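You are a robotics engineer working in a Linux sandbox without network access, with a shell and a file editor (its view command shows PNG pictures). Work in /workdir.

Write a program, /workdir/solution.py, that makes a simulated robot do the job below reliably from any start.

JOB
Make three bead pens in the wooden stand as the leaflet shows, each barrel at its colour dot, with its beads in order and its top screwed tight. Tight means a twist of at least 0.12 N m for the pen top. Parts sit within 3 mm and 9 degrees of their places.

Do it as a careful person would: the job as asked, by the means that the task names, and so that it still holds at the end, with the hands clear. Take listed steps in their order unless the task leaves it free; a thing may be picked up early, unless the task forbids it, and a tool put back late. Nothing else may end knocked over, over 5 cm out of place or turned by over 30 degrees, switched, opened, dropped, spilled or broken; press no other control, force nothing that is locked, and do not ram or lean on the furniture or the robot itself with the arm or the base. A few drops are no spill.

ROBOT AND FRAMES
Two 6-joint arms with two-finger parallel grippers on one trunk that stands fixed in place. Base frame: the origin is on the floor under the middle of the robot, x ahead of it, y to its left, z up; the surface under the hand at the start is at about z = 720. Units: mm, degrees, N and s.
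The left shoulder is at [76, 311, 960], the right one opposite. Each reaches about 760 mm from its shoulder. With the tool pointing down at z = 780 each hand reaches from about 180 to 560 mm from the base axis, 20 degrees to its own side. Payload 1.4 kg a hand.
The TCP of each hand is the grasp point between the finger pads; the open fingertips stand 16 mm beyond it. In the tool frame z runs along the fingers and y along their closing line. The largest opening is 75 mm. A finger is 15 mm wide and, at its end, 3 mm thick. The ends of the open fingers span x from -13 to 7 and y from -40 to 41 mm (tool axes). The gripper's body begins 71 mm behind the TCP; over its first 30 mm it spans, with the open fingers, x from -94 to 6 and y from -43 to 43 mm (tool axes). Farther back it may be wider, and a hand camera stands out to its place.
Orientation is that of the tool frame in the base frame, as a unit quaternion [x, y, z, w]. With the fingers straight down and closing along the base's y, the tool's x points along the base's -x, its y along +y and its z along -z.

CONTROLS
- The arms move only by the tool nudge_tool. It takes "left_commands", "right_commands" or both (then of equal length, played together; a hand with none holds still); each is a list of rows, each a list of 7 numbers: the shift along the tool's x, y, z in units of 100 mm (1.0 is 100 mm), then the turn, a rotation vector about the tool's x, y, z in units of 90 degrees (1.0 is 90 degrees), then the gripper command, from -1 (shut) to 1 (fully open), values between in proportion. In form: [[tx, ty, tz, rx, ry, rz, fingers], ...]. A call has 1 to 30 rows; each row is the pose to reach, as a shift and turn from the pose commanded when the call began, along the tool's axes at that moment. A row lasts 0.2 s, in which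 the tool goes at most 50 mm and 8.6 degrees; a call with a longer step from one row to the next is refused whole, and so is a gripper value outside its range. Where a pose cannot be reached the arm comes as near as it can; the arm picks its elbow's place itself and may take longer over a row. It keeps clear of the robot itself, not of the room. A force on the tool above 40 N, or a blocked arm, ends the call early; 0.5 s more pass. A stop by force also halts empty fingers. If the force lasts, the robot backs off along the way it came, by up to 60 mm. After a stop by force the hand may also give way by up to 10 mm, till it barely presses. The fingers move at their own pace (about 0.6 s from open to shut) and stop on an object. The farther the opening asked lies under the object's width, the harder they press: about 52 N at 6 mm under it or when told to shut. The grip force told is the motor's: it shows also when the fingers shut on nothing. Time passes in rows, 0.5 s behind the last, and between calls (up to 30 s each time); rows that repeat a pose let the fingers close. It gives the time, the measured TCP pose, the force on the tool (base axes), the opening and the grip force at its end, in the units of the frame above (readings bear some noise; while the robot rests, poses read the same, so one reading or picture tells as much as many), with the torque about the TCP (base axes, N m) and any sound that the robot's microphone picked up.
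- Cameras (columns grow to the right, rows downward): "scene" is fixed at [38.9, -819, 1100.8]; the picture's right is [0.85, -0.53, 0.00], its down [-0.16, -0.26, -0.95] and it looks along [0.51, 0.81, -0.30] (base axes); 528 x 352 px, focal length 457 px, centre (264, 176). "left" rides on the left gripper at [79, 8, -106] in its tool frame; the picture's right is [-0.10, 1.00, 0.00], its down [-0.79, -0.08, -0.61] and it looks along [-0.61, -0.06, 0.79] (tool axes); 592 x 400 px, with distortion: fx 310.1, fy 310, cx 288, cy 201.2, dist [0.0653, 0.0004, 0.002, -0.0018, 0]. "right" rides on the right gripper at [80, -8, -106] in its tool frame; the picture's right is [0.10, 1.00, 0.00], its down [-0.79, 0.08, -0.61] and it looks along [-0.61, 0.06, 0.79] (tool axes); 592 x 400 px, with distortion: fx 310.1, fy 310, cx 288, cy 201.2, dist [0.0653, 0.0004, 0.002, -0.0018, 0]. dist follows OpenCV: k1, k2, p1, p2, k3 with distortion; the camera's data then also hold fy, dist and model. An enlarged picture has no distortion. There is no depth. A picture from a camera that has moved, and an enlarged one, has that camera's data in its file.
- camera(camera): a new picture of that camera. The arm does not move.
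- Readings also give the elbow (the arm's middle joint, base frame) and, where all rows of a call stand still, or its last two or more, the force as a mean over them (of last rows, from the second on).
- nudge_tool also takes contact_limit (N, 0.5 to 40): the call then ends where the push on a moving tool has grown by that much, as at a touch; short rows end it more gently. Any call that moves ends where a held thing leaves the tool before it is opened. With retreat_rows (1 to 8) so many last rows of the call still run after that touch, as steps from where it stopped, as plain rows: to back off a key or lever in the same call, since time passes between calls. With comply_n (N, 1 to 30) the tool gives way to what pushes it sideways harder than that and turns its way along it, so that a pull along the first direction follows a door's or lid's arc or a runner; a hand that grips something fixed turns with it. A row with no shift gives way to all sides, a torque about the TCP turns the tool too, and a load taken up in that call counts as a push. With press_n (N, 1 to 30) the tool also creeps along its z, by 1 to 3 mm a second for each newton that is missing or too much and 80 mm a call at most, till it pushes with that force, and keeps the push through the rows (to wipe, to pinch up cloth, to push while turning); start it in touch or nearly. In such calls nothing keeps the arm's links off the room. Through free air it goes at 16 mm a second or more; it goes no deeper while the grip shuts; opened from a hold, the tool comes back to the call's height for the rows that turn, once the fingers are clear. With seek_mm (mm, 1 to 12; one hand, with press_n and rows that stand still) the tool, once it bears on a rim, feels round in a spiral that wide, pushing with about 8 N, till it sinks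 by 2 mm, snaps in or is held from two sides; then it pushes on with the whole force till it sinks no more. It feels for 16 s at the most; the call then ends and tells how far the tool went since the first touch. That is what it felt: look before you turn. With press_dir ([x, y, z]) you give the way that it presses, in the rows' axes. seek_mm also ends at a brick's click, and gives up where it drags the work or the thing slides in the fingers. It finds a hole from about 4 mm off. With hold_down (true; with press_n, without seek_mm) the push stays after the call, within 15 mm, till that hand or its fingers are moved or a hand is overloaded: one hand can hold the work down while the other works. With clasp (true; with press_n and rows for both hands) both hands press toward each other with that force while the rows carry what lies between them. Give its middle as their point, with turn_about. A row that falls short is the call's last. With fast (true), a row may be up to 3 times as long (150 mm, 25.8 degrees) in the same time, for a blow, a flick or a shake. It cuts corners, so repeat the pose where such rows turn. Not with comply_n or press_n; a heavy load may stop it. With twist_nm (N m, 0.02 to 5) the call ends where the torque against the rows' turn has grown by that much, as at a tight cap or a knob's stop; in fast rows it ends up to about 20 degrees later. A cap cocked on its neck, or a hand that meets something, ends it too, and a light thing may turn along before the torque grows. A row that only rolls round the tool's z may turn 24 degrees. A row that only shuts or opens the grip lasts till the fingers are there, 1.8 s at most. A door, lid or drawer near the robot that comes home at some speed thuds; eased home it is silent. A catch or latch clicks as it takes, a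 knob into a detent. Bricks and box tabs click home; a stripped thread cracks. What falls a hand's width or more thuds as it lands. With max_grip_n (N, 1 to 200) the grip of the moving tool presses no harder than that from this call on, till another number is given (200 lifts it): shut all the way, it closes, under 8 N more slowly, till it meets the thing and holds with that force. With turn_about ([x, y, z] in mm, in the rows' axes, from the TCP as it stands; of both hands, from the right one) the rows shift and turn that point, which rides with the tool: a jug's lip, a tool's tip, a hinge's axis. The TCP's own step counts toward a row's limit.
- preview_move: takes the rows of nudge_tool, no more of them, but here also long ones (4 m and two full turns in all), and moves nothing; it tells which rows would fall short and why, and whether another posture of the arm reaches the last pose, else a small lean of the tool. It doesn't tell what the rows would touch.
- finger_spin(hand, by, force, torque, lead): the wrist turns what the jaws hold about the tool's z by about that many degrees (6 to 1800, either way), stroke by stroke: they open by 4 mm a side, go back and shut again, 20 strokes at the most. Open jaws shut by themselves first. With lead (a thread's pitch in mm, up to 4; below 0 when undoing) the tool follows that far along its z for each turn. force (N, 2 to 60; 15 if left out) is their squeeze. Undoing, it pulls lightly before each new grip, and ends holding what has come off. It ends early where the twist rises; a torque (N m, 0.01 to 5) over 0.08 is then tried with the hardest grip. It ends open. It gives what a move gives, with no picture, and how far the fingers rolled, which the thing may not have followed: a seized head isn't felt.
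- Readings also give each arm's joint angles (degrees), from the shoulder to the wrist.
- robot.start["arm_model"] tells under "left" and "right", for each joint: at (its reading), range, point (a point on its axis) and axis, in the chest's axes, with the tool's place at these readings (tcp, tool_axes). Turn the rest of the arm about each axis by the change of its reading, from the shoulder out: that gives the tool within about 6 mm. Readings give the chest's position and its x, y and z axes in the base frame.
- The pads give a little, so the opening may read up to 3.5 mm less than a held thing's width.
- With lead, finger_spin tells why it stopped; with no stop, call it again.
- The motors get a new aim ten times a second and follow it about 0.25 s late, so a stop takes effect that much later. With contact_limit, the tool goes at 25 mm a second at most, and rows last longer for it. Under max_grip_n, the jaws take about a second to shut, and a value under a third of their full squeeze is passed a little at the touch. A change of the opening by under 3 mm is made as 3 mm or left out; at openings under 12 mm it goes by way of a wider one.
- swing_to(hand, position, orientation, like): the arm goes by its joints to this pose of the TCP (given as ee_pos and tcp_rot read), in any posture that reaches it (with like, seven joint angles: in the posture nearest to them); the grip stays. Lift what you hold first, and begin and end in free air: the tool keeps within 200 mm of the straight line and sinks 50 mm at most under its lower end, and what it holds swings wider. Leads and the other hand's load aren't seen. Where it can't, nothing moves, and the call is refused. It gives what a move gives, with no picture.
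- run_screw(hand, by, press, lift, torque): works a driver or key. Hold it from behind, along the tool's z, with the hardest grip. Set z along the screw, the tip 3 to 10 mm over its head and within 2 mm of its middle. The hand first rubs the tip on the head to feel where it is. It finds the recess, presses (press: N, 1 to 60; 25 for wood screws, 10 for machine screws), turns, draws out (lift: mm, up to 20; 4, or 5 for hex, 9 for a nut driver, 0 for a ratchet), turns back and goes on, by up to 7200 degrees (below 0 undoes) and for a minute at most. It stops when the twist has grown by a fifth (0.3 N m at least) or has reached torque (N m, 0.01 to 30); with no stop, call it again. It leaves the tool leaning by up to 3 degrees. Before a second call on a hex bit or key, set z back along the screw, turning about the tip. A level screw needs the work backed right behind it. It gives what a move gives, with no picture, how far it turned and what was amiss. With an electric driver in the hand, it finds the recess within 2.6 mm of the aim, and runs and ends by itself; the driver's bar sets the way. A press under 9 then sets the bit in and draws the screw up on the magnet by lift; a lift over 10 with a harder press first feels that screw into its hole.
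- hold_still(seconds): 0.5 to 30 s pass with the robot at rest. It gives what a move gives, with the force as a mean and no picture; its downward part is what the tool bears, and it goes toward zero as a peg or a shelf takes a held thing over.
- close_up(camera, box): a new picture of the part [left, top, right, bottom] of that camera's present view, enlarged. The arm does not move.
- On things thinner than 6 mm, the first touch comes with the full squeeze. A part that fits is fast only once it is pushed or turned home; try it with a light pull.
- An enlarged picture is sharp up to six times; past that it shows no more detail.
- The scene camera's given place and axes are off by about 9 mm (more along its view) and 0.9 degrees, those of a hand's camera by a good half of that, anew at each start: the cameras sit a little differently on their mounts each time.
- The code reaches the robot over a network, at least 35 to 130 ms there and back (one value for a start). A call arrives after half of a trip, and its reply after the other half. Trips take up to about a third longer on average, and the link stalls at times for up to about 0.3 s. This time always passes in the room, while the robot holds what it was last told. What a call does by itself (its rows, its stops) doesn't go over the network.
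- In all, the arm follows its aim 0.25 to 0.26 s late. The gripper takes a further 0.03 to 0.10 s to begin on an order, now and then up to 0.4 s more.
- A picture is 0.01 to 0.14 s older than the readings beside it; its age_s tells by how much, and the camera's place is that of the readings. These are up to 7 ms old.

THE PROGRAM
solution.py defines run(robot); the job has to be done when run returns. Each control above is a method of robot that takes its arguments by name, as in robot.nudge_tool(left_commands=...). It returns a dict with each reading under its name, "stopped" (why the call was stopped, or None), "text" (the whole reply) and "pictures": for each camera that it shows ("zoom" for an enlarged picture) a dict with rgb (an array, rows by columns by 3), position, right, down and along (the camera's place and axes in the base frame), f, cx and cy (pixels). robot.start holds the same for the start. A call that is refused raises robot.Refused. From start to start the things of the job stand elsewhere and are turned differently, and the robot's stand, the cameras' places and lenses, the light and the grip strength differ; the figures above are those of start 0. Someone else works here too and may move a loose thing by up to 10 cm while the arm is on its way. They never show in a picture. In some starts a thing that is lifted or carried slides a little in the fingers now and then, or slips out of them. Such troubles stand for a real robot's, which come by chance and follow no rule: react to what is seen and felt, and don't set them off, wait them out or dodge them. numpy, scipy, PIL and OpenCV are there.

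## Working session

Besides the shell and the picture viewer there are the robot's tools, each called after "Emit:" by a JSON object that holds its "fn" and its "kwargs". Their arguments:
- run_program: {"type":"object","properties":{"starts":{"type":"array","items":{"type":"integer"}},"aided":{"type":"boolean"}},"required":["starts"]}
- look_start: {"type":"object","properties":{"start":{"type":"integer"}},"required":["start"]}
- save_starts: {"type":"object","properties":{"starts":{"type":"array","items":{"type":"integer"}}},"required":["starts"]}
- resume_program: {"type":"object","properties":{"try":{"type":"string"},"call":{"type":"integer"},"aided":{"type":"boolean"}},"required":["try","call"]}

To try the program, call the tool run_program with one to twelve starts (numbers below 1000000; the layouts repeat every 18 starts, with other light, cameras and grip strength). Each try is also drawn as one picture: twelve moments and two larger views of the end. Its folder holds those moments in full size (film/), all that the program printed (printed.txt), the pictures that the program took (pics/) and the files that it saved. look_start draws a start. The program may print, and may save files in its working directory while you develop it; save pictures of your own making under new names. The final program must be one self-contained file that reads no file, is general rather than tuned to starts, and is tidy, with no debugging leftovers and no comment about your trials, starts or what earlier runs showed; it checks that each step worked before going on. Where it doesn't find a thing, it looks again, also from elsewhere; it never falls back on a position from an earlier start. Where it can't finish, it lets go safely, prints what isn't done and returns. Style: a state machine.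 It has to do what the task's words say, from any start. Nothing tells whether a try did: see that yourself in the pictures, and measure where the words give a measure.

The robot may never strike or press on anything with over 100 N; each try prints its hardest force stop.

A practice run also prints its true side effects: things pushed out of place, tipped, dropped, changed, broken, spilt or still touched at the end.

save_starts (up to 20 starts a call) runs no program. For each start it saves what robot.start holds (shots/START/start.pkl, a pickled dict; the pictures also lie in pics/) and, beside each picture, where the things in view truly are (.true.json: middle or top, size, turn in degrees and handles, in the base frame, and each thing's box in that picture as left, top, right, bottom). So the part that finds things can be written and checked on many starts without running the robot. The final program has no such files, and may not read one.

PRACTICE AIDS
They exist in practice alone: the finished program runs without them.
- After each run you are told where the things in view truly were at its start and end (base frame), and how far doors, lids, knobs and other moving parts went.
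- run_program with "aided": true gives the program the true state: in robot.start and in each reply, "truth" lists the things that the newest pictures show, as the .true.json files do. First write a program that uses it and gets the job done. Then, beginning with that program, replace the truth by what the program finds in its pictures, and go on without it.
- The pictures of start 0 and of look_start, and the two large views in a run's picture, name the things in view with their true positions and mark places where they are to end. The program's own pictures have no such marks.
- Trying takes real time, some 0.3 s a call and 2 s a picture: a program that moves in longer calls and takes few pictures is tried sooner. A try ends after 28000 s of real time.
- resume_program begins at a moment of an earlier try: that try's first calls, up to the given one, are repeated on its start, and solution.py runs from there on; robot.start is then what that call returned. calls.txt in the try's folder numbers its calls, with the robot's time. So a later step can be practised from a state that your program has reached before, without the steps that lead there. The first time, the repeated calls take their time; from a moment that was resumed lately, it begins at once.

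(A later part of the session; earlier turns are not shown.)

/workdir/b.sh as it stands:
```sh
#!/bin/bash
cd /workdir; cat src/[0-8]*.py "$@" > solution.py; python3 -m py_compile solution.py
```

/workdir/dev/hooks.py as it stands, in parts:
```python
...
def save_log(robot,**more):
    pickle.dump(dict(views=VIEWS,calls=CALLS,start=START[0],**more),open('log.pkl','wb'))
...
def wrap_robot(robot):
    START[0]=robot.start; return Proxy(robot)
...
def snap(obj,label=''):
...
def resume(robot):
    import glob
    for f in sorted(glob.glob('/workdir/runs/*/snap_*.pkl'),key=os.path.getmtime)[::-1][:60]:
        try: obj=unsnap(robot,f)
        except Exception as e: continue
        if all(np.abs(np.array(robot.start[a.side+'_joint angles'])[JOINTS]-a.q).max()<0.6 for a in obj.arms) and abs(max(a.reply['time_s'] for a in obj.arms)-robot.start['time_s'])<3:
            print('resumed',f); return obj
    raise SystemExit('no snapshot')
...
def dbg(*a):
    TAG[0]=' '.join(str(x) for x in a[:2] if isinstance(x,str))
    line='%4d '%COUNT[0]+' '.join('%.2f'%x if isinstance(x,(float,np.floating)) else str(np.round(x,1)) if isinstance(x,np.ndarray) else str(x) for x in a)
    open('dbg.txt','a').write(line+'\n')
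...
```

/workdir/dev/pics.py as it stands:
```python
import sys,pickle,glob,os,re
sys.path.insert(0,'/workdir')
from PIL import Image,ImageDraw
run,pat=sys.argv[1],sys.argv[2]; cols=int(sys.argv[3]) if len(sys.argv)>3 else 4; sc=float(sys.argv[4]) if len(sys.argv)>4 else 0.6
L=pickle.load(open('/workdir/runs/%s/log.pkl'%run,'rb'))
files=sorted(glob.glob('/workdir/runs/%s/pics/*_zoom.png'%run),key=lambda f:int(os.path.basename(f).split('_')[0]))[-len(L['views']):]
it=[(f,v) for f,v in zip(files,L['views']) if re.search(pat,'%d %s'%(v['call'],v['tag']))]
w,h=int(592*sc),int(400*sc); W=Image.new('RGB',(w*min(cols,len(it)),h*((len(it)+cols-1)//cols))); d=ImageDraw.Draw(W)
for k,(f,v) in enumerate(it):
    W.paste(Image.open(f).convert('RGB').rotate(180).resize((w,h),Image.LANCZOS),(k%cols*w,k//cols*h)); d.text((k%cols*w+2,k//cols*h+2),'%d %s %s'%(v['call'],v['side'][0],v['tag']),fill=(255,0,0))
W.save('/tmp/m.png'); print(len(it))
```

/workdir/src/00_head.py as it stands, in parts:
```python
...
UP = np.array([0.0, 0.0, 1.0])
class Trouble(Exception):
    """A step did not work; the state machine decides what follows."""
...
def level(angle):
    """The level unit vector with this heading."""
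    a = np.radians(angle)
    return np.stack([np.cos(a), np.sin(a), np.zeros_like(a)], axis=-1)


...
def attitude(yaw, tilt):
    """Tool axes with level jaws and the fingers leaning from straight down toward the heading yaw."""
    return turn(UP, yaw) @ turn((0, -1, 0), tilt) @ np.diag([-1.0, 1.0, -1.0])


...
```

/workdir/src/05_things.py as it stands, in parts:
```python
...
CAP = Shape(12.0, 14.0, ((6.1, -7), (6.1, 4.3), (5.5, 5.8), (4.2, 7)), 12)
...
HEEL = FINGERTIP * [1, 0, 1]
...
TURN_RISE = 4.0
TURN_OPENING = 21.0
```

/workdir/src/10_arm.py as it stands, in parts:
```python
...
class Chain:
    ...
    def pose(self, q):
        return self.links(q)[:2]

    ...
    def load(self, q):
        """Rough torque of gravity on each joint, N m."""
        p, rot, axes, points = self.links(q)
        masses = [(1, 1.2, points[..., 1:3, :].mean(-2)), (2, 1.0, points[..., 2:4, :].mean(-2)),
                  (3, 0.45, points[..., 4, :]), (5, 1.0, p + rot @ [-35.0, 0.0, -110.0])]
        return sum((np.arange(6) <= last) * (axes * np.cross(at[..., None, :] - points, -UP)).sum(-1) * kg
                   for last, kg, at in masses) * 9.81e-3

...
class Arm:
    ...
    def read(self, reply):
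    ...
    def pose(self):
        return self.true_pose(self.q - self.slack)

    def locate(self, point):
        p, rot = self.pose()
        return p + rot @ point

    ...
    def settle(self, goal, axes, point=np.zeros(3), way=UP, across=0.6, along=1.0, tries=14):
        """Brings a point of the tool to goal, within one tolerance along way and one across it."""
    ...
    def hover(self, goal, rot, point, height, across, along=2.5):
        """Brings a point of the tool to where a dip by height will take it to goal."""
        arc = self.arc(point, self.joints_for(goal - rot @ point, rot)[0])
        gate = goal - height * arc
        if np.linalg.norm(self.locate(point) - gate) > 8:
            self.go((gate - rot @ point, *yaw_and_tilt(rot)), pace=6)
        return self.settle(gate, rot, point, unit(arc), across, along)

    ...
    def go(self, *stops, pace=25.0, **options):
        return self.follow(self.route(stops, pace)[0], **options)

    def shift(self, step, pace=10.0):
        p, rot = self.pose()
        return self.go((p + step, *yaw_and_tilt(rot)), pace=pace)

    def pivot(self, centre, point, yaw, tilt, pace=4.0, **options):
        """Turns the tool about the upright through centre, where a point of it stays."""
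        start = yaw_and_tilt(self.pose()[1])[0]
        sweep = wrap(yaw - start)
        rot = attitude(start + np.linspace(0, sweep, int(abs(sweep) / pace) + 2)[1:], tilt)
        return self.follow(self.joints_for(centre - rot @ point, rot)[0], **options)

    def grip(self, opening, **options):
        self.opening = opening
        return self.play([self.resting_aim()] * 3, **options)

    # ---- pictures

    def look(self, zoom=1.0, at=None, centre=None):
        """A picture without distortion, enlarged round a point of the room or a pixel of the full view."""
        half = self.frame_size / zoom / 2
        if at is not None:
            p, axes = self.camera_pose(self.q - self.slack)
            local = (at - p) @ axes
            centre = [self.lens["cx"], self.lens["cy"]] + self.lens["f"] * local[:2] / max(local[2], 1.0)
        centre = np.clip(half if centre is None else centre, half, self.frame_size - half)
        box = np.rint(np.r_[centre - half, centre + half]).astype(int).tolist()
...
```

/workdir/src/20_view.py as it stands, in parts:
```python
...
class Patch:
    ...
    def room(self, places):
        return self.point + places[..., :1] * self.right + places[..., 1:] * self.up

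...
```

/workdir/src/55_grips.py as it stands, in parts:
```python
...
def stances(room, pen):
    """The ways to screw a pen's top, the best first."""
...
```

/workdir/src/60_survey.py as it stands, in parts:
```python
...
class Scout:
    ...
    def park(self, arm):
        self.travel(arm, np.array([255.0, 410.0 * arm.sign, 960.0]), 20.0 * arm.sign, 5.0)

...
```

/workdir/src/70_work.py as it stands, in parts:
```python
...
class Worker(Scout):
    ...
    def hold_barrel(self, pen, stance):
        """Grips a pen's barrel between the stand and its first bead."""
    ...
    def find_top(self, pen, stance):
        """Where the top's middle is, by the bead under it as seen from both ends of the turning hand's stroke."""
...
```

```bash
cd /workdir; cut -c1-260 runs/030_start0/dbg.txt; ls runs/030_start0
```

```text
 262 merit 3.55
 262 stance left -80.00 45.00 90.00 30.00
 270 holder [-1.9  4.5  1.9] waist [ 3.1 -3.6 -3.3] True [-0.   0.2 -0.7] 9.10 52.20 [ 0.4 -0.9  0.2]
 273   top 0.63 [ 0.7 -2.4]
 275   top 0.66 [ 1.5 -2.5]
 275 top [ 1.4  0.1 -2.9]
 281 st [('b', [515.0, 20.0, 802.0], [732.0, 872.0], -73.0), ('t', [515.0, 20.0, 875.0], [868.0, 881.0], 113.0)] 0 [-0.4 -0.4 -0.4] [-0.5 -0.3 -0.6] 11.40 [ 0.1 -0.   0.5] M -0.04 0.05 0.05 H 0.04 F [-1.  -0.3 -0.7] 11.40 True []
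 286 st [('b', [516.0, 20.0, 802.0], [732.0, 872.0], -73.0), ('t', [515.0, 20.0, 874.0], [868.0, 881.0], 53.0)] 1 [ 0.4  0.4 -0.1] [0.5 0.4 0.6] 11.40 [0.5 0.2 1.3] M -0.06 0.10 0.10 H -0.02 F [ 0.2 -0.7 -1.3] 11.40 True []
 292 st [('b', [516.0, 20.0, 802.0], [732.0, 872.0], -73.0), ('t', [515.0, 20.0, 874.0], [868.0, 881.0], -6.0)] 2 [0.2 1.5 2.6] [0.3 0.1 1.3] 11.40 [-0.3 -0.4  1.5] M -0.03 0.10 0.10 H 0.04 F [-0.6  0.  -2.3] 11.40 True []
 300 st [('b', [516.0, 20.0, 802.0], [732.0, 872.0], -73.0), ('t', [515.0, 20.0, 874.0], [867.0, 881.0], -65.0)] 3 [-0.6 -1.2 -2.1] [ 0.6 -0.7  0.6] 11.40 [-0.3  0.2  1.3] M -0.01 0.09 0.09 H 0.01 F [ 0.2 -0.3 -0.5] 11.40 True []
 306 st [('b', [515.0, 20.0, 802.0], [732.0, 872.0], -73.0), ('t', [515.0, 20.0, 874.0], [867.0, 881.0], -125.0)] 4 [-3.5  2.8 -1.9] [ 0.9 -0.5 -1.5] 11.40 [-0.5 -0.5 -0.8] M -0.03 0.03 0.03 H 0.00 F [-1.5 -1.4 -1.4] 11.40 True []
 312 st [('b', [516.0, 20.0, 802.0], [732.0, 872.0], -72.0), ('t', [515.0, 20.0, 874.0], [867.0, 881.0], 176.0)] 5 [ 2.9 -1.6 -0. ] [ 0.6 -0.4  0.8] 11.40 [-0.  -0.2  1.2] M -0.02 0.10 0.10 H -0.03 F [-0.7 -1.1 -1.2] 11.40 True []
 319 st [('b', [516.0, 20.0, 802.0], [732.0, 872.0], -72.0), ('t', [515.0, 20.0, 874.0], [867.0, 881.0], 116.0)] 6 [-1.1 -2.  -0.1] [ 0.1 -0.2  0.4] 11.40 [-0.5 -0.7  0.6] M -0.01 0.06 0.05 H 0.01 F [-0.7 -1.8 -1.7] 11.40 True []
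 324 st [('b', [515.0, 20.0, 802.0], [732.0, 872.0], -72.0), ('t', [515.0, 20.0, 874.0], [867.0, 881.0], 56.0)] 7 [-0.6 -0.8 -1.4] [ 0.  -0.5 -0. ] 11.40 [-0.5 -0.2  0.2] M -0.02 0.04 0.04 H 0.01 F [-0.7 -0.7 -2.1] 11.40 True []
 329 st [('b', [515.0, 20.0, 802.0], [732.0, 872.0], -72.0), ('t', [515.0, 20.0, 874.0], [867.0, 881.0], -4.0)] 8 [-0.9  1.3  0.7] [0.1 1.2 1.3] 11.40 [0.6 0.5 1.6] M -0.03 0.06 0.05 H 0.00 F [-0.7 -1.4 -2.2] 11.40 True []
 335 st [('b', [516.0, 20.0, 802.0], [732.0, 872.0], -72.0), ('t', [515.0, 20.0, 874.0], [867.0, 881.0], -64.0)] 9 [2.7 0.8 1.8] [0.3 0.6 0.7] 11.40 [ 0.5 -0.1  1.2] M -0.01 0.04 0.04 H 0.05 F [-0.3  0.  -2.1] 11.40 True []
 340 st [('b', [516.0, 20.0, 802.0], [732.0, 872.0], -72.0), ('t', [515.0, 20.0, 874.0], [867.0, 880.0], -124.0)] 10 [ 0.  -0.9 -0.1] [ 0.3 -1.1  0.4] 11.00 [-0.1 -0.3  1. ] M -0.07 0.07 0.07 H 0.04 F [-1.1  0.  -2. ] 11.00 True []
 345 st [('b', [515.0, 20.0, 802.0], [732.0, 872.0], -72.0), ('t', [515.0, 20.0, 874.0], [867.0, 880.0], 177.0)] 11 [-0.5 -0.2 -0.6] [0.5 0.1 0.5] 11.40 [-0.3 -0.4  1.2] M -0.04 0.08 0.09 H 0.04 F [-2.4 -0.5 -0.3] 11.40 True []
 350 st [('b', [516.0, 20.0, 802.0], [732.0, 872.0], -72.0), ('t', [515.0, 20.0, 874.0], [867.0, 880.0], 117.0)] 12 [-1.1  0.6  0.2] [0.1 0.8 1.5] 11.40 [0.3 0.  1.8] M -0.01 0.06 0.05 H 0.01 F [-0.7 -1.4 -1.7] 11.40 True []
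 355 st [('b', [515.0, 20.0, 802.0], [732.0, 872.0], -72.0), ('t', [515.0, 19.0, 873.0], [867.0, 880.0], 57.0)] 13 [0.1 0.3 1. ] [0.3 0.3 1.7] 11.00 [ 0.2 -0.7  1.9] M -0.01 0.10 0.10 H 0.02 F [-1.5 -1.1 -2.3] 11.00 True []
 360 st [('b', [515.0, 20.0, 802.0], [732.0, 872.0], -72.0), ('t', [515.0, 20.0, 873.0], [867.0, 880.0], -3.0)] 14 [-0.1 -0.  -0.8] [0.2 0.1 0.1] 11.40 [ 0.3 -0.4  0.6] M -0.04 0.05 0.05 H 0.04 F [-1.7 -0.9 -2.9] 11.40 True []
 365 st [('b', [516.0, 20.0, 802.0], [732.0, 872.0], -72.0), ('t', [515.0, 20.0, 873.0], [867.0, 880.0], -63.0)] 15 [ 1.3  0.2 -0.4] [ 0.4 -0.4 -0.4] 11.40 [-0.1 -0.2  0.1] M -0.04 0.04 0.04 H 0.00 F [-0.2 -0.7  0.3] 11.40 True []
 370 st [('b', [516.0, 20.0, 802.0], [732.0, 872.0], -72.0), ('t', [515.0, 20.0, 873.0], [866.0, 880.0], -123.0)] 16 [0.2 0.1 1.3] [0.5 0.2 1.7] 11.00 [ 0.5 -0.4  2.2] M -0.05 0.09 0.09 H 0.02 F [-2.5 -1.  -1.1] 11.00 True []
 375 st [('b', [516.0, 20.0, 802.0], [732.0, 872.0], -72.0), ('t', [515.0, 20.0, 873.0], [866.0, 880.0], 177.0)] 17 [-0.2 -0.   0.4] [ 0.1 -0.   0.5] 11.40 [ 0.5 -0.8  1. ] M -0.07 0.08 0.08 H 0.01 F [-0.5 -0.7 -1.3] 11.40 True []
 380 st [('b', [515.0, 20.0, 802.0], [732.0, 872.0], -72.0), ('t', [515.0, 19.0, 873.0], [866.0, 880.0], 117.0)] 18 [-0.3 -0.1 -0.5] [ 0.  -0.1 -0.4] 11.40 [-0.  -1.   0.4] M -0.04 0.09 0.09 H 0.02 F [-2.3 -1.7 -2. ] 11.40 True []
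 385 st [('b', [516.0, 20.0, 802.0], [732.0, 872.0], -72.0), ('t', [515.0, 19.0, 873.0], [866.0, 880.0], 57.0)] 19 [0.6 1.6 0.4] [0.  1.5 0.4] 11.40 [1.6 0.1 0.9] M -0.04 0.09 0.09 H -0.01 F [-0.1  0.9 -1.1] 11.40 True []
 392 st [('b', [515.0, 19.0, 802.0], [732.0, 872.0], -72.0), ('t', [515.0, 19.0, 873.0], [866.0, 880.0], -3.0)] 20 [-0.1 -2.1 -0.7] [ 0.1 -0.2 -0.8] 11.40 [-0.1 -1.1 -0.2] M -0.03 0.09 0.09 H 0.02 F [ 0.5  0.2 -2.9] 11.40 True []
 398 st [('b', [516.0, 20.0, 802.0], [732.0, 872.0], -71.0), ('t', [515.0, 20.0, 873.0], [866.0, 880.0], -62.0)] 21 [-2.1  0.1  0.3] [ 0.6 -1.5  0. ] 11.40 [-0.3 -1.5  0.4] M -0.04 0.10 0.10 H 0.02 F [-1.  -0.4 -0.8] 11.40 True []
 405 st [('b', [515.0, 19.0, 802.0], [732.0, 872.0], -71.0), ('t', [515.0, 19.0, 873.0], [866.0, 880.0], -122.0)] 22 [-0.9 -0.5 -2.1] [-0.3 -0.3 -1.5] 11.40 [-0.3 -1.2 -0.9] M 0.00 0.13 0.13 H -0.03 F [-0.9 -0.3 -1.7] 11.40 True []
 410 st [('b', [515.0, 19.0, 802.0], [732.0, 872.0], -71.0), ('t', [515.0, 19.0, 873.0], [866.0, 879.0], -169.0)] 23 [ 1.9 -0.1  1.3] [ 0.9 -0.1  1.3] 11.40 [ 0.8 -0.8  1.6] M -0.02 0.14 0.15 H -0.03 F [-1.9 -0.6 -1.9] 11.40 True []
 415 st [('b', [515.0, 19.0, 802.0], [732.0, 872.0], -71.0), ('t', [515.0, 19.0, 873.0], [866.0, 879.0], 160.0)] 24 [ 0.   0.7 -0.3] [0.4 0.8 0.3] 11.40 [ 1.1 -0.4  0.8] M -0.03 0.15 0.15 H -0.04 F [-0.9 -1.3 -1.8] 11.40 True []
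 420 st [('b', [516.0, 20.0, 802.0], [732.0, 872.0], -71.0), ('t', [515.0, 20.0, 873.0], [866.0, 879.0], 157.0)] 25 [0.2 0.8 1.2] [0.  1.  1.6] 11.40 [-0.3 -1.1  2. ] M -0.06 0.15 0.16 H -0.07 F [-0.9  0.4 -0.8] 11.40 True []
 425 st [('b', [516.0, 20.0, 802.0], [732.0, 872.0], -71.0), ('t', [515.0, 20.0, 873.0], [866.0, 880.0], 149.0)] 26 [ 0.1 -0.3 -0. ] [ 0.1 -0.4  0.1] 11.40 [-2.  -1.8  0.7] M -0.06 0.15 0.15 H -0.04 F [-2.7 -1.5 -0.7] 11.40 True []
 430 st [('b', [516.0, 20.0, 802.0], [732.0, 872.0], -71.0), ('t', [515.0, 20.0, 873.0], [866.0, 880.0], 147.0)] 27 [ 0.1 -0.5  0.2] [ 0.7 -0.   1.3] 11.40 [-1.7 -1.7  1.5] M -0.05 0.14 0.13 H -0.06 F [-0.9 -1.6 -1.2] 11.00 True []
calls.txt
dbg.txt
film
film.png
log.pkl
pics
printed.txt
snap_278.pkl
snap_303.pkl
snap_326.pkl
snap_347.pkl
snap_367.pkl
snap_389.pkl
snap_412.pkl
snap_430.pkl
solution.py
```

View /workdir/runs/030_start0/film.png

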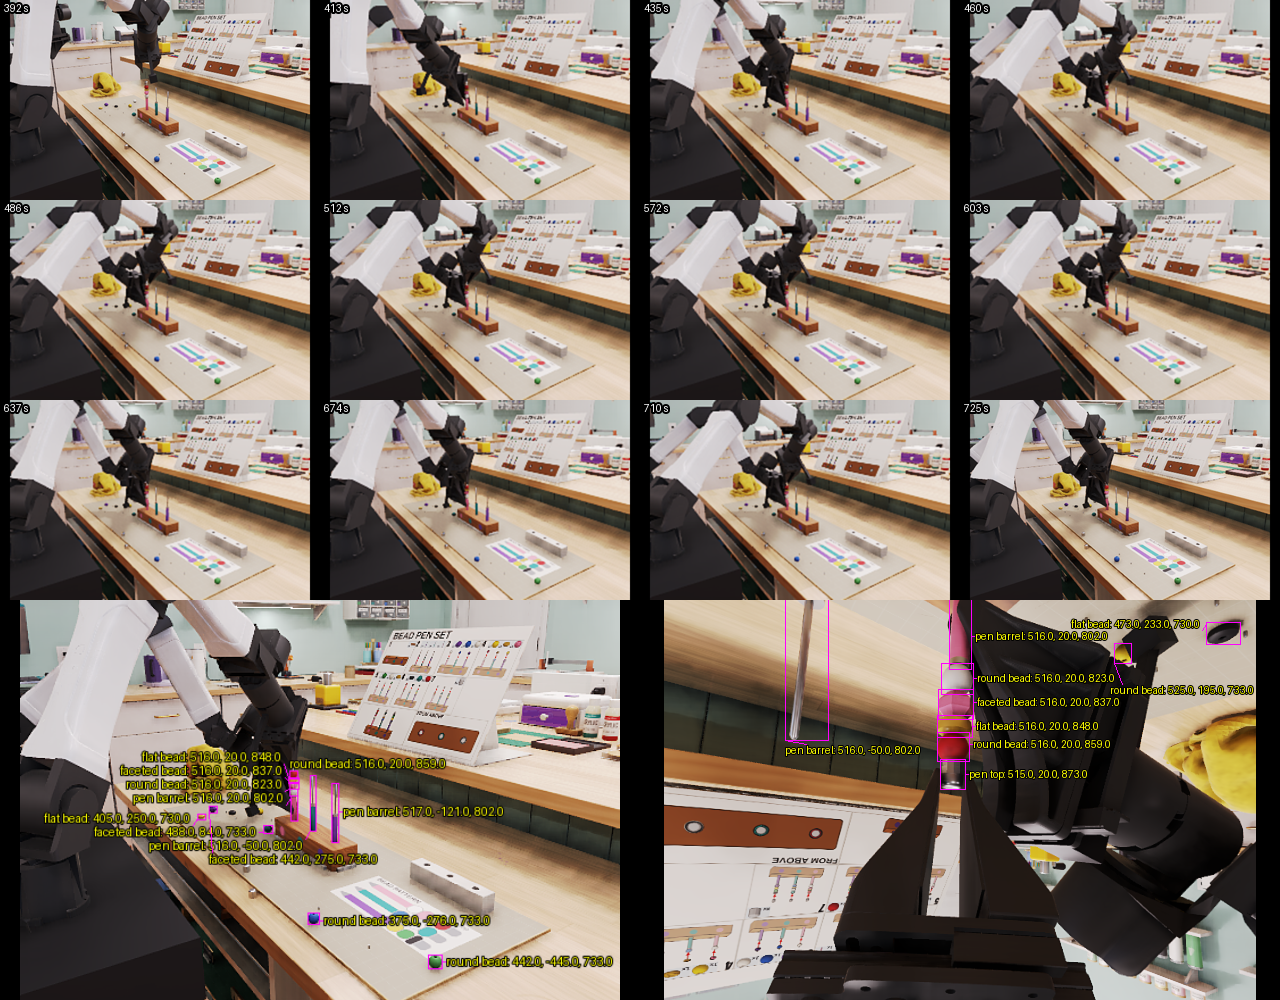

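```bash
cd /workdir; cat >> src/70_work.py <<'E'

    def stroke(self, stance, centre, bias, shut):
        """Turns the hand once round a top and back; gives the twist at the end and the top's width in the grip."""
        arm = stance.turner
        arm.settle(centre, attitude(stance.first, stance.tilt), stance.point, across=2.0, along=1.8, tries=6)
        if shut:
            arm.grip(0, max_grip_n=200)
        arm.pivot(centre, stance.point, stance.last, stance.tilt, pace=7)
        twists, width = [arm.twist(centre)], arm.width
        dbg('stroke', shut, arm.locate(stance.point) - centre, width, arm.squeeze, 'M', twists[0], arm.force, stance.holder.reply[stance.holder.side + '_grip_width'], [l[:80] for l in arm.reply['text'].split('\n') if not l.startswith(('left','right','chest','time'))])
        while len(twists) < 4 and (not shut or twists[0] > self.idle_twist + 0.7 * TIGHT):
            arm.wait(0.5)
            twists.append(arm.twist(centre))
        dbg('  twists', np.array(twists) * 100)
        STATE(arm)
        if shut:
            arm.grip(TURN_OPENING)
        arm.pivot(centre + bias, stance.point, stance.first, stance.tilt, pace=7)
        bias += 0.5 * np.clip(centre - arm.locate(stance.point), -3, 3)
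        return np.mean(twists), width

    def tighten(self, pen, stance):
        """Turns a top stroke by stroke until it takes more than the twist asked for."""
        arm, bias = stance.turner, np.zeros(3)
        centre = self.find_top(pen, stance)
        arm.hover(centre, attitude(stance.first, stance.tilt), stance.point, 0, 1.2, 1.5)
        self.idle_twist = self.stroke(stance, centre, bias, False)[0]
        firm = 0
        for _ in range(int(MOST_TURN / (stance.first - stance.last))):
            twist, width = self.stroke(stance, centre, bias, True)
            if abs(width - CAP.width + 1) > 2:
                raise Trouble("the fingers did not close on the top of the %s pen" % pen.colour)
            firm += twist - self.idle_twist > 1.2 * TIGHT
            if firm == 3:
                pen.tight = True
                return
        raise Trouble("the top of the %s pen does not get tight" % pen.colour)

    def leave_pen(self, stance):
        """Takes both hands off a pen."""
        stance.turner.grip(TURN_OPENING)
        stance.turner.shift(40 * UP)
        self.park(stance.turner)
        stance.holder.grip(24)
        stance.holder.shift(6 * UP - 30 * level(stance.yaw), pace=6)
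        self.park(stance.holder)
E
python3 - <<'E'
s=open('/workdir/src/10_arm.py').read()
s=s.replace('''    # ---- pictures

    def look(''','''    def wait(self, seconds):
        self.read(self.robot.hold_still(seconds=seconds))

    def twist(self, centre):
        """The torque on the tool about the upright through centre, N m."""
        return self.torque[2] + np.cross(self.pose()[0] - centre, self.force)[2] / 1000

    # ---- pictures

    def look(''')
open('/workdir/src/10_arm.py','w').write(s)
s=open('/workdir/src/05_things.py').read()
s=s.replace('''TURN_OPENING = 21.0''','''TURN_OPENING = 21.0

# The twist that makes a top tight, N m, and the most that a top is turned in one go.
TIGHT = 0.12
MOST_TURN = 2300.0''')
open('/workdir/src/05_things.py','w').write(s)
E
cat >> dev/hooks.py <<'E'
def STATE(arm):
    if 'truth' not in arm.reply: return
    v=arm.look(4,at=arm.locate(HEEL)-20*UP); T=CALLS[-1]['truth'] or []; p=arm.locate(HEEL)
    c=[t for t in T if np.linalg.norm(np.array(t['centre'])[:2]-p[:2])<20 and ('top' in t['name'] or 'barrel' in t['name'])]
    dbg('  st',[(t['name'][4],t['centre'],t['foot_top_z'],t['yaw']) for t in c])
E
cat > dev/r1.py <<'E'
def run(robot):
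    robot=wrap_robot(robot); s=resume(robot)
    try:
        pen=s.room.pens[0]; a=stances(s.room,pen)[0]; dbg('stance',a.holder.side,a.yaw,a.tilt,a.first,a.last)
        s.hold_barrel(pen,a)
        try: s.tighten(pen,a)
        except Trouble as e: print(e)
        snap(s)
        for k in range(2): s.stroke(a,a.turner.locate(a.point),np.zeros(3),True)
        s.leave_pen(a); snap(s)
    finally:
        save_log(robot)
E
./b.sh dev/hooks.py dev/r1.py
```

```text
(no output)
```

Emit:
{"fn": "resume_program", "kwargs": {"try": "028_start0", "call": 261, "aided": true}}

```text
start 0: the program ran to its end; ended at 870 s after 292 calls; force stops 0; side effects: none; picture: runs/031_start0/film.png
truly, at the start (base frame, mm): pen barrel middle [595.0, -370.0, 796.0], turned -90.0 degrees; round bead middle [465.0, 195.0, 733.0], turned -90.0 degrees; faceted bead middle [428.0, -328.0, 733.0], turned 148.0 degrees; flat bead middle [405.0, 250.0, 730.0], turned -90.0 degrees; round bead middle [540.0, 159.0, 733.0], turned -65.0 degrees; pen barrel middle [595.0, -270.0, 796.0], turned -90.0 degrees; round bead middle [375.0, -276.0, 733.0], turned -122.0 degrees; flat bead middle [427.0, 107.0, 730.0], turned 34.0 degrees; round bead middle [575.0, 245.0, 733.0], turned -3.0 degrees; faceted bead middle [488.0, 84.0, 733.0], turned -115.0 degrees; pen barrel middle [595.0, -320.0, 796.0], turned -90.0 degrees; faceted bead middle [434.0, 198.0, 733.0], turned -176.0 degrees; round bead middle [525.0, 195.0, 733.0], turned -90.0 degrees; round bead middle [442.0, -445.0, 733.0], turned -83.0 degrees; flat bead middle [473.0, 233.0, 730.0], turned 78.0 degrees; pen top middle [435.0, 0.0, 733.0], turned 177.0 degrees
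truly, at the end (base frame, mm): pen barrel middle [514.0, 18.0, 802.0], turned -74.0 degrees; round bead middle [514.0, 17.0, 823.0], turned -117.0 degrees; faceted bead middle [513.0, 18.0, 837.0], turned -166.0 degrees; flat bead middle [405.0, 250.0, 730.0], turned -90.0 degrees; round bead middle [513.0, 17.0, 859.0], turned -149.0 degrees; pen barrel middle [515.0, -51.0, 802.0], turned -43.0 degrees; round bead middle [375.0, -276.0, 733.0], turned -122.0 degrees; flat bead middle [513.0, 17.0, 848.0], turned 18.0 degrees; round bead middle [575.0, 245.0, 733.0], turned -3.0 degrees; faceted bead middle [488.0, 84.0, 733.0], turned -115.0 degrees; pen barrel middle [516.0, -121.0, 802.0], turned -67.0 degrees; faceted bead middle [442.0, 275.0, 733.0], turned -178.0 degrees; round bead middle [525.0, 195.0, 733.0], turned -90.0 degrees; round bead middle [442.0, -445.0, 733.0], turned -83.0 degrees; flat bead middle [473.0, 233.0, 730.0], turned 78.0 degrees; pen top middle [513.0, 17.0, 872.0], turned 3.0 degrees
resumed /workdir/runs/028_start0/snap_262.pkl
the top of the pink pen does not get tight
```

```bash
cd /workdir; python3 - <<'E'
L=open('runs/031_start0/dbg.txt').read().split('\n')
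out=[]
for l in L:
    if l[5:].startswith('  '): out[-1]+=' |'+l[6:].replace('.0,',',').replace('.0]',']')
    else: out.append(l)
for l in out: print(l[:250])
E
```

```text
 262 merit 3.55
 262 stance left -80.00 45.00 90.00 30.00
 271 holder [-2.2  4.6  1.4] waist [ 3.1 -3.7 -3.2] True [0.7 0.1 1. ] 9.10 51.50 [-0.8  0.4  0.8] | top 0.64 [ 0.5 -2.3] | top 0.67 [ 1.3 -2.9]
 280 stroke False [-0.3 -3.3 -9.1] 20.90 0.00 M 0.05 [ 2.   1.6 -1.2] 9.10 [] | twists [5.3 7.6 3.7 7. ] | st [('b', [515, 19, 802], [732, 872], -74.0), ('t', [514, 19, 874], [868, 881], 173.0)]
 291 stroke True [ 0.5 -0.1  0.9] 11.00 52.40 M 0.11 [-0.7 -0.3  0.6] 9.10 [] | twists [10.9] | st [('b', [515, 19, 802], [732, 872], -73.0), ('t', [515, 19, 874], [868, 881], 113.0)]
 297 stroke True [0.7 0.  0.6] 11.00 51.70 M 0.08 [ 0.8 -0.7 -1.8] 9.10 [] | twists [7.7] | st [('b', [515, 19, 802], [732, 872], -73.0), ('t', [514, 19, 874], [868, 881], 53.0)]
 302 stroke True [ 0.5 -0.3  0.1] 11.00 52.00 M 0.08 [-1.3  0.  -1.9] 9.10 [] | twists [8.5] | st [('b', [515, 19, 802], [732, 872], -73.0), ('t', [514, 19, 874], [867, 881], -7.0)]
 307 stroke True [ 0.6 -0.4  0.9] 11.00 52.20 M 0.06 [-0.3 -0.9 -1.6] 9.10 [] | twists [6.4] | st [('b', [515, 19, 802], [732, 872], -73.0), ('t', [514, 19, 874], [867, 881], -67.0)]
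 314 stroke True [1.1 0.1 1.1] 11.00 52.10 M 0.08 [ 0.1 -0.5 -2.2] 9.10 [] | twists [8.3] | st [('b', [515, 19, 802], [732, 872], -73.0), ('t', [514, 19, 874], [867, 881], -127.0)]
 319 stroke True [1.2 0.1 0.8] 11.00 51.70 M 0.09 [ 0.8  0.9 -1. ] 9.10 [] | twists [8.8] | st [('b', [515, 19, 802], [732, 872], -73.0), ('t', [514, 19, 874], [867, 881], 173.0)]
 324 stroke True [-0.7 -0.7  2.4] 11.00 51.80 M 0.09 [0.5 0.2 0.3] 9.10 [] | twists [9.1] | st [('b', [515, 20, 802], [732, 872], -73.0), ('t', [515, 19, 874], [867, 881], 113.0)]
 329 stroke True [ 0.  -0.5  0.9] 11.00 51.60 M 0.08 [-0.8 -1.1 -1.7] 9.10 [] | twists [8.3] | st [('b', [515, 19, 802], [732, 872], -73.0), ('t', [515, 19, 874], [867, 881], 53.0)]
 334 stroke True [ 0.9 -0.1  1.7] 11.00 52.00 M 0.07 [-2.9 -1.1 -1.5] 9.10 [] | twists [6.5] | st [('b', [515, 19, 802], [732, 872], -73.0), ('t', [514, 19, 874], [867, 881], -7.0)]
 340 stroke True [ 0.6 -0.5  1.6] 11.00 52.30 M 0.04 [-0.9 -1.6 -1.6] 9.10 [] | twists [3.5] | st [('b', [515, 19, 802], [732, 872], -73.0), ('t', [515, 19, 874], [867, 881], -67.0)]
 345 stroke True [ 1.3 -0.5  0.2] 11.00 52.00 M 0.08 [ 0.2  0.2 -1.7] 9.10 [] | twists [8.] | st [('b', [515, 19, 802], [732, 872], -73.0), ('t', [515, 19, 874], [867, 880], -127.0)]
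 350 stroke True [ 0.1 -0.6  1.7] 11.00 52.00 M 0.08 [-0.8 -1.1 -0.4] 9.10 [] | twists [8.3] | st [('b', [515, 19, 802], [732, 872], -73.0), ('t', [514, 19, 874], [867, 880], 173.0)]
 355 stroke True [ 1.2 -0.2  0.7] 11.00 52.40 M 0.07 [ 0.9  0.3 -1.9] 9.10 [] | twists [7.2] | st [('b', [515, 19, 802], [732, 872], -73.0), ('t', [514, 19, 874], [867, 880], 113.0)]
 360 stroke True [ 0.5 -0.3  1.2] 11.00 51.90 M 0.06 [-0.5 -1.4 -1.9] 9.10 [] | twists [5.6] | st [('b', [515, 19, 802], [732, 872], -72.0), ('t', [515, 19, 873], [867, 880], 52.0)]
 366 stroke True [ 1.  -0.5  1.4] 11.00 52.60 M 0.08 [-0.2 -0.1 -1.3] 9.10 [] | twists [8.] | st [('b', [515, 19, 802], [732, 872], -72.0), ('t', [514, 19, 873], [866, 880], -8.0)]
 371 stroke True [ 0.7 -0.3 -0.6] 11.00 52.10 M 0.07 [ 0.4  0.  -1.6] 9.10 [] | twists [7.2] | st [('b', [515, 19, 802], [732, 872], -73.0), ('t', [514, 19, 873], [866, 880], -68.0)]
 378 stroke True [-0.2 -0.6 -0.6] 11.00 51.90 M 0.08 [-1.5 -0.2 -2.2] 9.10 [] | twists [7.5] | st [('b', [515, 19, 802], [732, 872], -72.0), ('t', [514, 19, 873], [866, 880], -129.0)]
 383 stroke True [-0.2 -1.2 -0.5] 11.00 52.30 M 0.07 [-0.9  0.2 -2.1] 9.10 [] | twists [7.4] | st [('b', [515, 19, 802], [732, 872], -72.0), ('t', [514, 19, 873], [866, 880], 172.0)]
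 388 stroke True [ 1.  -0.2  1.1] 11.00 51.60 M 0.09 [-1.  -0.8 -2.2] 9.10 [] | twists [9.] | st [('b', [515, 19, 802], [732, 872], -72.0), ('t', [514, 19, 873], [866, 880], 111.0)]
 393 stroke True [ 0.6 -0.8  1.4] 11.00 52.70 M 0.08 [-0.1  0.1 -2.6] 9.10 [] | twists [7.9] | st [('b', [515, 19, 802], [732, 872], -72.0), ('t', [514, 18, 873], [866, 880], 51.0)]
 398 stroke True [ 1.1 -0.6  2.2] 11.00 52.10 M 0.04 [-1.5 -0.5 -0.5] 9.10 [] | twists [3.6] | st [('b', [516, 19, 802], [732, 872], -72.0), ('t', [515, 19, 873], [866, 880], -9.0)]
 403 stroke True [ 0.2 -1.4  0.3] 11.00 52.10 M 0.05 [-1.3 -0.9 -2.4] 9.10 [] | twists [4.9] | st [('b', [515, 19, 802], [732, 872], -72.0), ('t', [515, 18, 873], [866, 880], -69.0)]
 408 stroke True [ 1.1 -0.3  0.9] 11.00 52.20 M 0.07 [ 1.2  1.4 -1.7] 9.10 [] | twists [6.7] | st [('b', [515, 19, 802], [732, 872], -72.0), ('t', [515, 19, 873], [866, 880], -129.0)]
 413 stroke True [-0.2 -0.9  2.1] 11.00 51.80 M 0.15 [-0.2 -0.5 -1.2] 9.10 [] | twists [15.2  6.   8.   7.8] | st [('b', [516, 19, 802], [732, 872], -72.0), ('t', [515, 19, 873], [866, 880], 174.0)]
 421 stroke True [ 1.2 -0.6  0.2] 11.00 52.40 M 0.19 [ 0.1 -1.1 -2.6] 9.10 [] | twists [18.6 13.3 13.2 15.3] | st [('b', [515, 19, 802], [732, 872], -72.0), ('t', [514, 18, 873], [866, 880], 114.0)]
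 429 stroke True [ 0.  -1.6  1. ] 11.00 52.30 M 0.26 [-1.3 -0.7 -0.4] 9.10 [] | twists [25.8 12.2 12.6 12.1] | st [('b', [515, 19, 802], [732, 872], -72.0), ('t', [515, 18, 873], [866, 880], 64.0)]
 437 stroke True [ 1.2 -0.3  1.6] 11.00 51.90 M 0.21 [ 0.2 -0.1 -0.3] 9.10 [] | twists [21.1 14.7  8.6 13. ] | st [('b', [515, 19, 802], [732, 872], -72.0), ('t', [514, 18, 873], [866, 880], 33.0)]
 445 stroke True [ 2.2 -0.3  0.7] 11.00 52.10 M 0.27 [ 1.1  0.6 -0.5] 9.10 [] | twists [27.2 11.7 14.6 13.4] | st [('b', [515, 19, 802], [732, 872], -72.0), ('t', [514, 18, 873], [866, 880], 26.0)]
 453 stroke True [3.  0.8 1.3] 11.00 51.60 M 0.26 [-0.2 -0.7 -1.8] 9.10 [] | twists [26.2 18.1 13.2 10.7] | st [('b', [515, 19, 802], [732, 872], -73.0), ('t', [513, 18, 873], [866, 880], 23.0)]
 461 stroke True [2.1 0.2 0.1] 11.00 51.70 M 0.24 [-1.5 -1.4 -1.5] 9.10 [] | twists [24.1 16.7 14.3 12.3] | st [('b', [515, 19, 802], [732, 872], -73.0), ('t', [514, 18, 873], [866, 880], 21.0)]
 469 stroke True [4.3 0.9 2.2] 11.00 52.30 M 0.10 [-0.8 -0.9 -3. ] 9.10 [] | twists [10.] | st [('b', [515, 18, 802], [732, 872], -73.0), ('t', [514, 18, 873], [866, 880], 17.0)]
 474 stroke True [2.7 0.3 0.5] 11.00 51.80 M 0.27 [ 1.3  0.1 -2.7] 9.10 [] | twists [27.4 14.3 13.5 13.1] | st [('b', [515, 18, 802], [732, 872], -73.0), ('t', [514, 18, 873], [866, 880], 16.0)]
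 482 stroke True [2.3 0.  0.4] 11.00 51.70 M 0.21 [ 0.1 -0.3 -2.9] 9.10 [] | twists [21.2 17.9 14.6 15.3] | st [('b', [515, 18, 802], [732, 872], -73.0), ('t', [514, 18, 873], [866, 880], 14.0)]
 490 stroke True [ 2.7 -0.1  0.5] 11.00 51.90 M 0.18 [ 1.1 -0.1 -1. ] 9.10 [] | twists [18.4 13.3 11.6 16.1] | st [('b', [515, 18, 802], [732, 872], -73.0), ('t', [514, 17, 873], [866, 880], 13.0)]
 498 stroke True [ 2.7 -0.4  0.6] 11.00 51.80 M 0.20 [ 0.  -0.8 -3.6] 9.10 [] | twists [20.3 11.2 14.  16. ] | st [('b', [515, 18, 802], [732, 872], -73.0), ('t', [514, 17, 873], [866, 880], 12.0)]
 508 stroke True [ 2.8 -0.7 -0.2] 11.00 52.00 M 0.24 [ 0.1 -1.3 -1.9] 9.10 [] | twists [24.5 19.  13.  13. ] | st [('b', [515, 18, 802], [732, 872], -73.0), ('t', [514, 17, 873], [866, 880], 10.0)]
 518 stroke True [ 3.6 -0.2 -1.1] 11.00 52.50 M 0.23 [ 0.6  0.3 -1.8] 9.10 [] | twists [23.1 16.2 14.2 11.8] | st [('b', [515, 18, 802], [732, 872], -73.0), ('t', [514, 17, 873], [866, 880], 9.0)]
 526 stroke True [4.9 0.6 0.6] 10.60 51.90 M 0.21 [ 0.  -0.8 -2.6] 9.10 [] | twists [21.1 15.3 13.1 10. ] | st [('b', [515, 18, 802], [732, 872], -73.0), ('t', [513, 17, 873], [866, 880], 5.0)]
 534 stroke True [ 3.  -0.1  1. ] 11.00 51.80 M 0.23 [ 2.9  0.7 -2.1] 9.10 [] | twists [22.8 11.6 16.6 12.4] | st [('b', [514, 18, 802], [732, 872], -73.0), ('t', [513, 17, 873], [866, 880], 4.0)]
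 542 stroke True [-0.4 -1.4  1.1] 10.60 51.80 M 0.23 [-1.6 -1.2 -0.9] 9.10 [] | twists [23.  14.9 12.9 11.4] | st [('b', [515, 18, 802], [732, 872], -74.0), ('t', [514, 17, 873], [866, 880], 2.0)]
```

```bash
cd /workdir; python3 - <<'E'
import pickle
for r in ('012_start3','016_start3','017_start0'):
    L=pickle.load(open('runs/%s/log.pkl'%r,'rb'))
    print(r,[(v.get('call'),v['side'][0],v['tag']) for v in L['views'] if v['tag'] not in ('','sweep','measure_fingers')][-14:])
E
python3 dev/pics.py 016_start3 '' 4 0.5
```

```text
012_start3 []
016_start3 [(54, 'r', 'pre'), (67, 'r', 'pre'), (84, 'r', 'pre')]
017_start0 [(170, 'l', 'a obs green'), (175, 'r', 'b own green'), (176, 'l', 'b obs green'), (178, 'r', 'c own green'), (179, 'l', 'c obs green'), (182, 'l', 'after green'), (185, 'l', 'pre black'), (198, 'l', 'a own black'), (199, 'r', 'a obs black'), (205, 'l', 'b own black'), (206, 'r', 'b obs black'), (208, 'l', 'c own black'), (209, 'r', 'c obs black'), (212, 'r', 'after black')]
3
```

View /tmp/m.png

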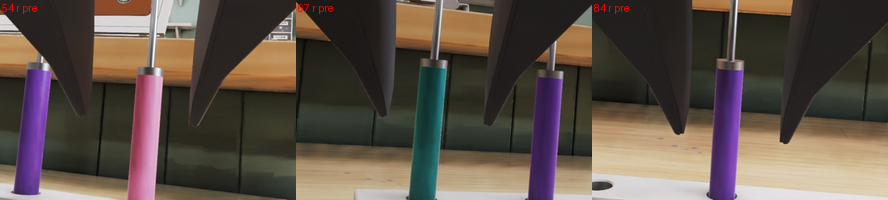

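```bash
cd /workdir; ls runs/016_start3/pics | head -80 | tr '\n' ' '; ls runs/017_start0/pics | tr '\n' ' ' | cut -c1-1500; ls *.png start0 start0/pics; ls shots | head -30 | tr '\n' ' '
```

```text
000_left.json 000_left.png 000_right.json 000_right.png 000_scene.json 000_scene.png 003_zoom.json 003_zoom.png 004_zoom.json 004_zoom.png 008_zoom.json 008_zoom.png 009_zoom.json 009_zoom.png 013_zoom.json 013_zoom.png 014_zoom.json 014_zoom.png 015_zoom.json 015_zoom.png 016_zoom.json 016_zoom.png 018_zoom.json 018_zoom.png 019_zoom.json 019_zoom.png 020_zoom.json 020_zoom.png 023_zoom.json 023_zoom.png 024_zoom.json 024_zoom.png 025_zoom.json 025_zoom.png 027_zoom.json 027_zoom.png 028_zoom.json 028_zoom.png 029_zoom.json 029_zoom.png 032_zoom.json 032_zoom.png 033_zoom.json 033_zoom.png 034_zoom.json 034_zoom.png 038_zoom.json 038_zoom.png 039_zoom.json 039_zoom.png 040_zoom.json 040_zoom.png 041_zoom.json 041_zoom.png 043_zoom.json 043_zoom.png 044_zoom.json 044_zoom.png 045_zoom.json 045_zoom.png 048_zoom.json 048_zoom.png 049_zoom.json 049_zoom.png 050_zoom.json 050_zoom.png 052_zoom.json 052_zoom.png 053_zoom.json 053_zoom.png 054_zoom.json 054_zoom.png 057_zoom.json 057_zoom.png 058_zoom.json 058_zoom.png 059_zoom.json 059_zoom.png 062_zoom.json 062_zoom.png 000_left.json 000_left.png 000_right.json 000_right.png 000_scene.json 000_scene.png 003_zoom.json 003_zoom.png 004_zoom.json 004_zoom.png 008_zoom.json 008_zoom.png 009_zoom.json 009_zoom.png 013_zoom.json 013_zoom.png 014_zoom.json 014_zoom.png 015_zoom.json 015_zoom.png 016_zoom.json 016_zoom.png 018_zoom.json 018_zoom.png 019_zoom.json 019_zoom.png 020_zoom.json 020_zoom.png 023_zoom.json 023_zoom.png 024_zoom.json 024_zoom.png 025_zoom.json 025_zoom.png 027_zoom.json 027_zoom.png 028_zoom.json 028_zoom.png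 029_zoom.json 029_zoom.png 032_zoom.json 032_zoom.png 033_zoom.json 033_zoom.png 034_zoom.json 034_zoom.png 038_zoom.json 038_zoom.png 039_zoom.json 039_zoom.png 040_zoom.json 040_zoom.png 041_zoom.json 041_zoom.png 043_zoom.json 043_zoom.png 044_zoom.json 044_zoom.png 045_zoom.json 045_zoom.png 048_zoom.json 048_zoom.png 049_zoom.json 049_zoom.png 050_zoom.json 050_zoom.png 052_zoom.json 052_zoom.png 053_zoom.json 053_zoom.png 054_zoom.json 054_zoom.png 057_zoom.json 057_zoom.png 058_zoom.json 058_zoom.png 059_zoom.json 059_zoom.png 062_zoom.json 062_zoom.png 083_zoom.json 083_zoom.png 086_zoom.json 086_zoom.png 102_zoom.json 102_zoom.png 105_zoom.json 105_zoom.png 119_zoom.json 119_zoom.png 123_zoom.json 123_zoom.png 137_zoom.json 137_zoom.png 138_zoom.json 138_zoom.png 145_zoom.json 145_zoom.png 146_zoom.json 146_zoom.png 149_zoom.json 149_zoom.png 150_zoom.json 150_zoom.png 153_zoom.json 153_zoom.png 157_zoom.json 157_zoom.png 168_zoom.json 168_zoom.png 169_zoom.js
start0:
pics

start0/pics:
000_left.json
000_left.png
000_right.json
000_right.png
000_scene.json
000_scene.png
0 1 10 11 12 13 14 15 16 17 2 3 4 5 6 7 8 9 ls: cannot access '*.png': No such file or directory
```

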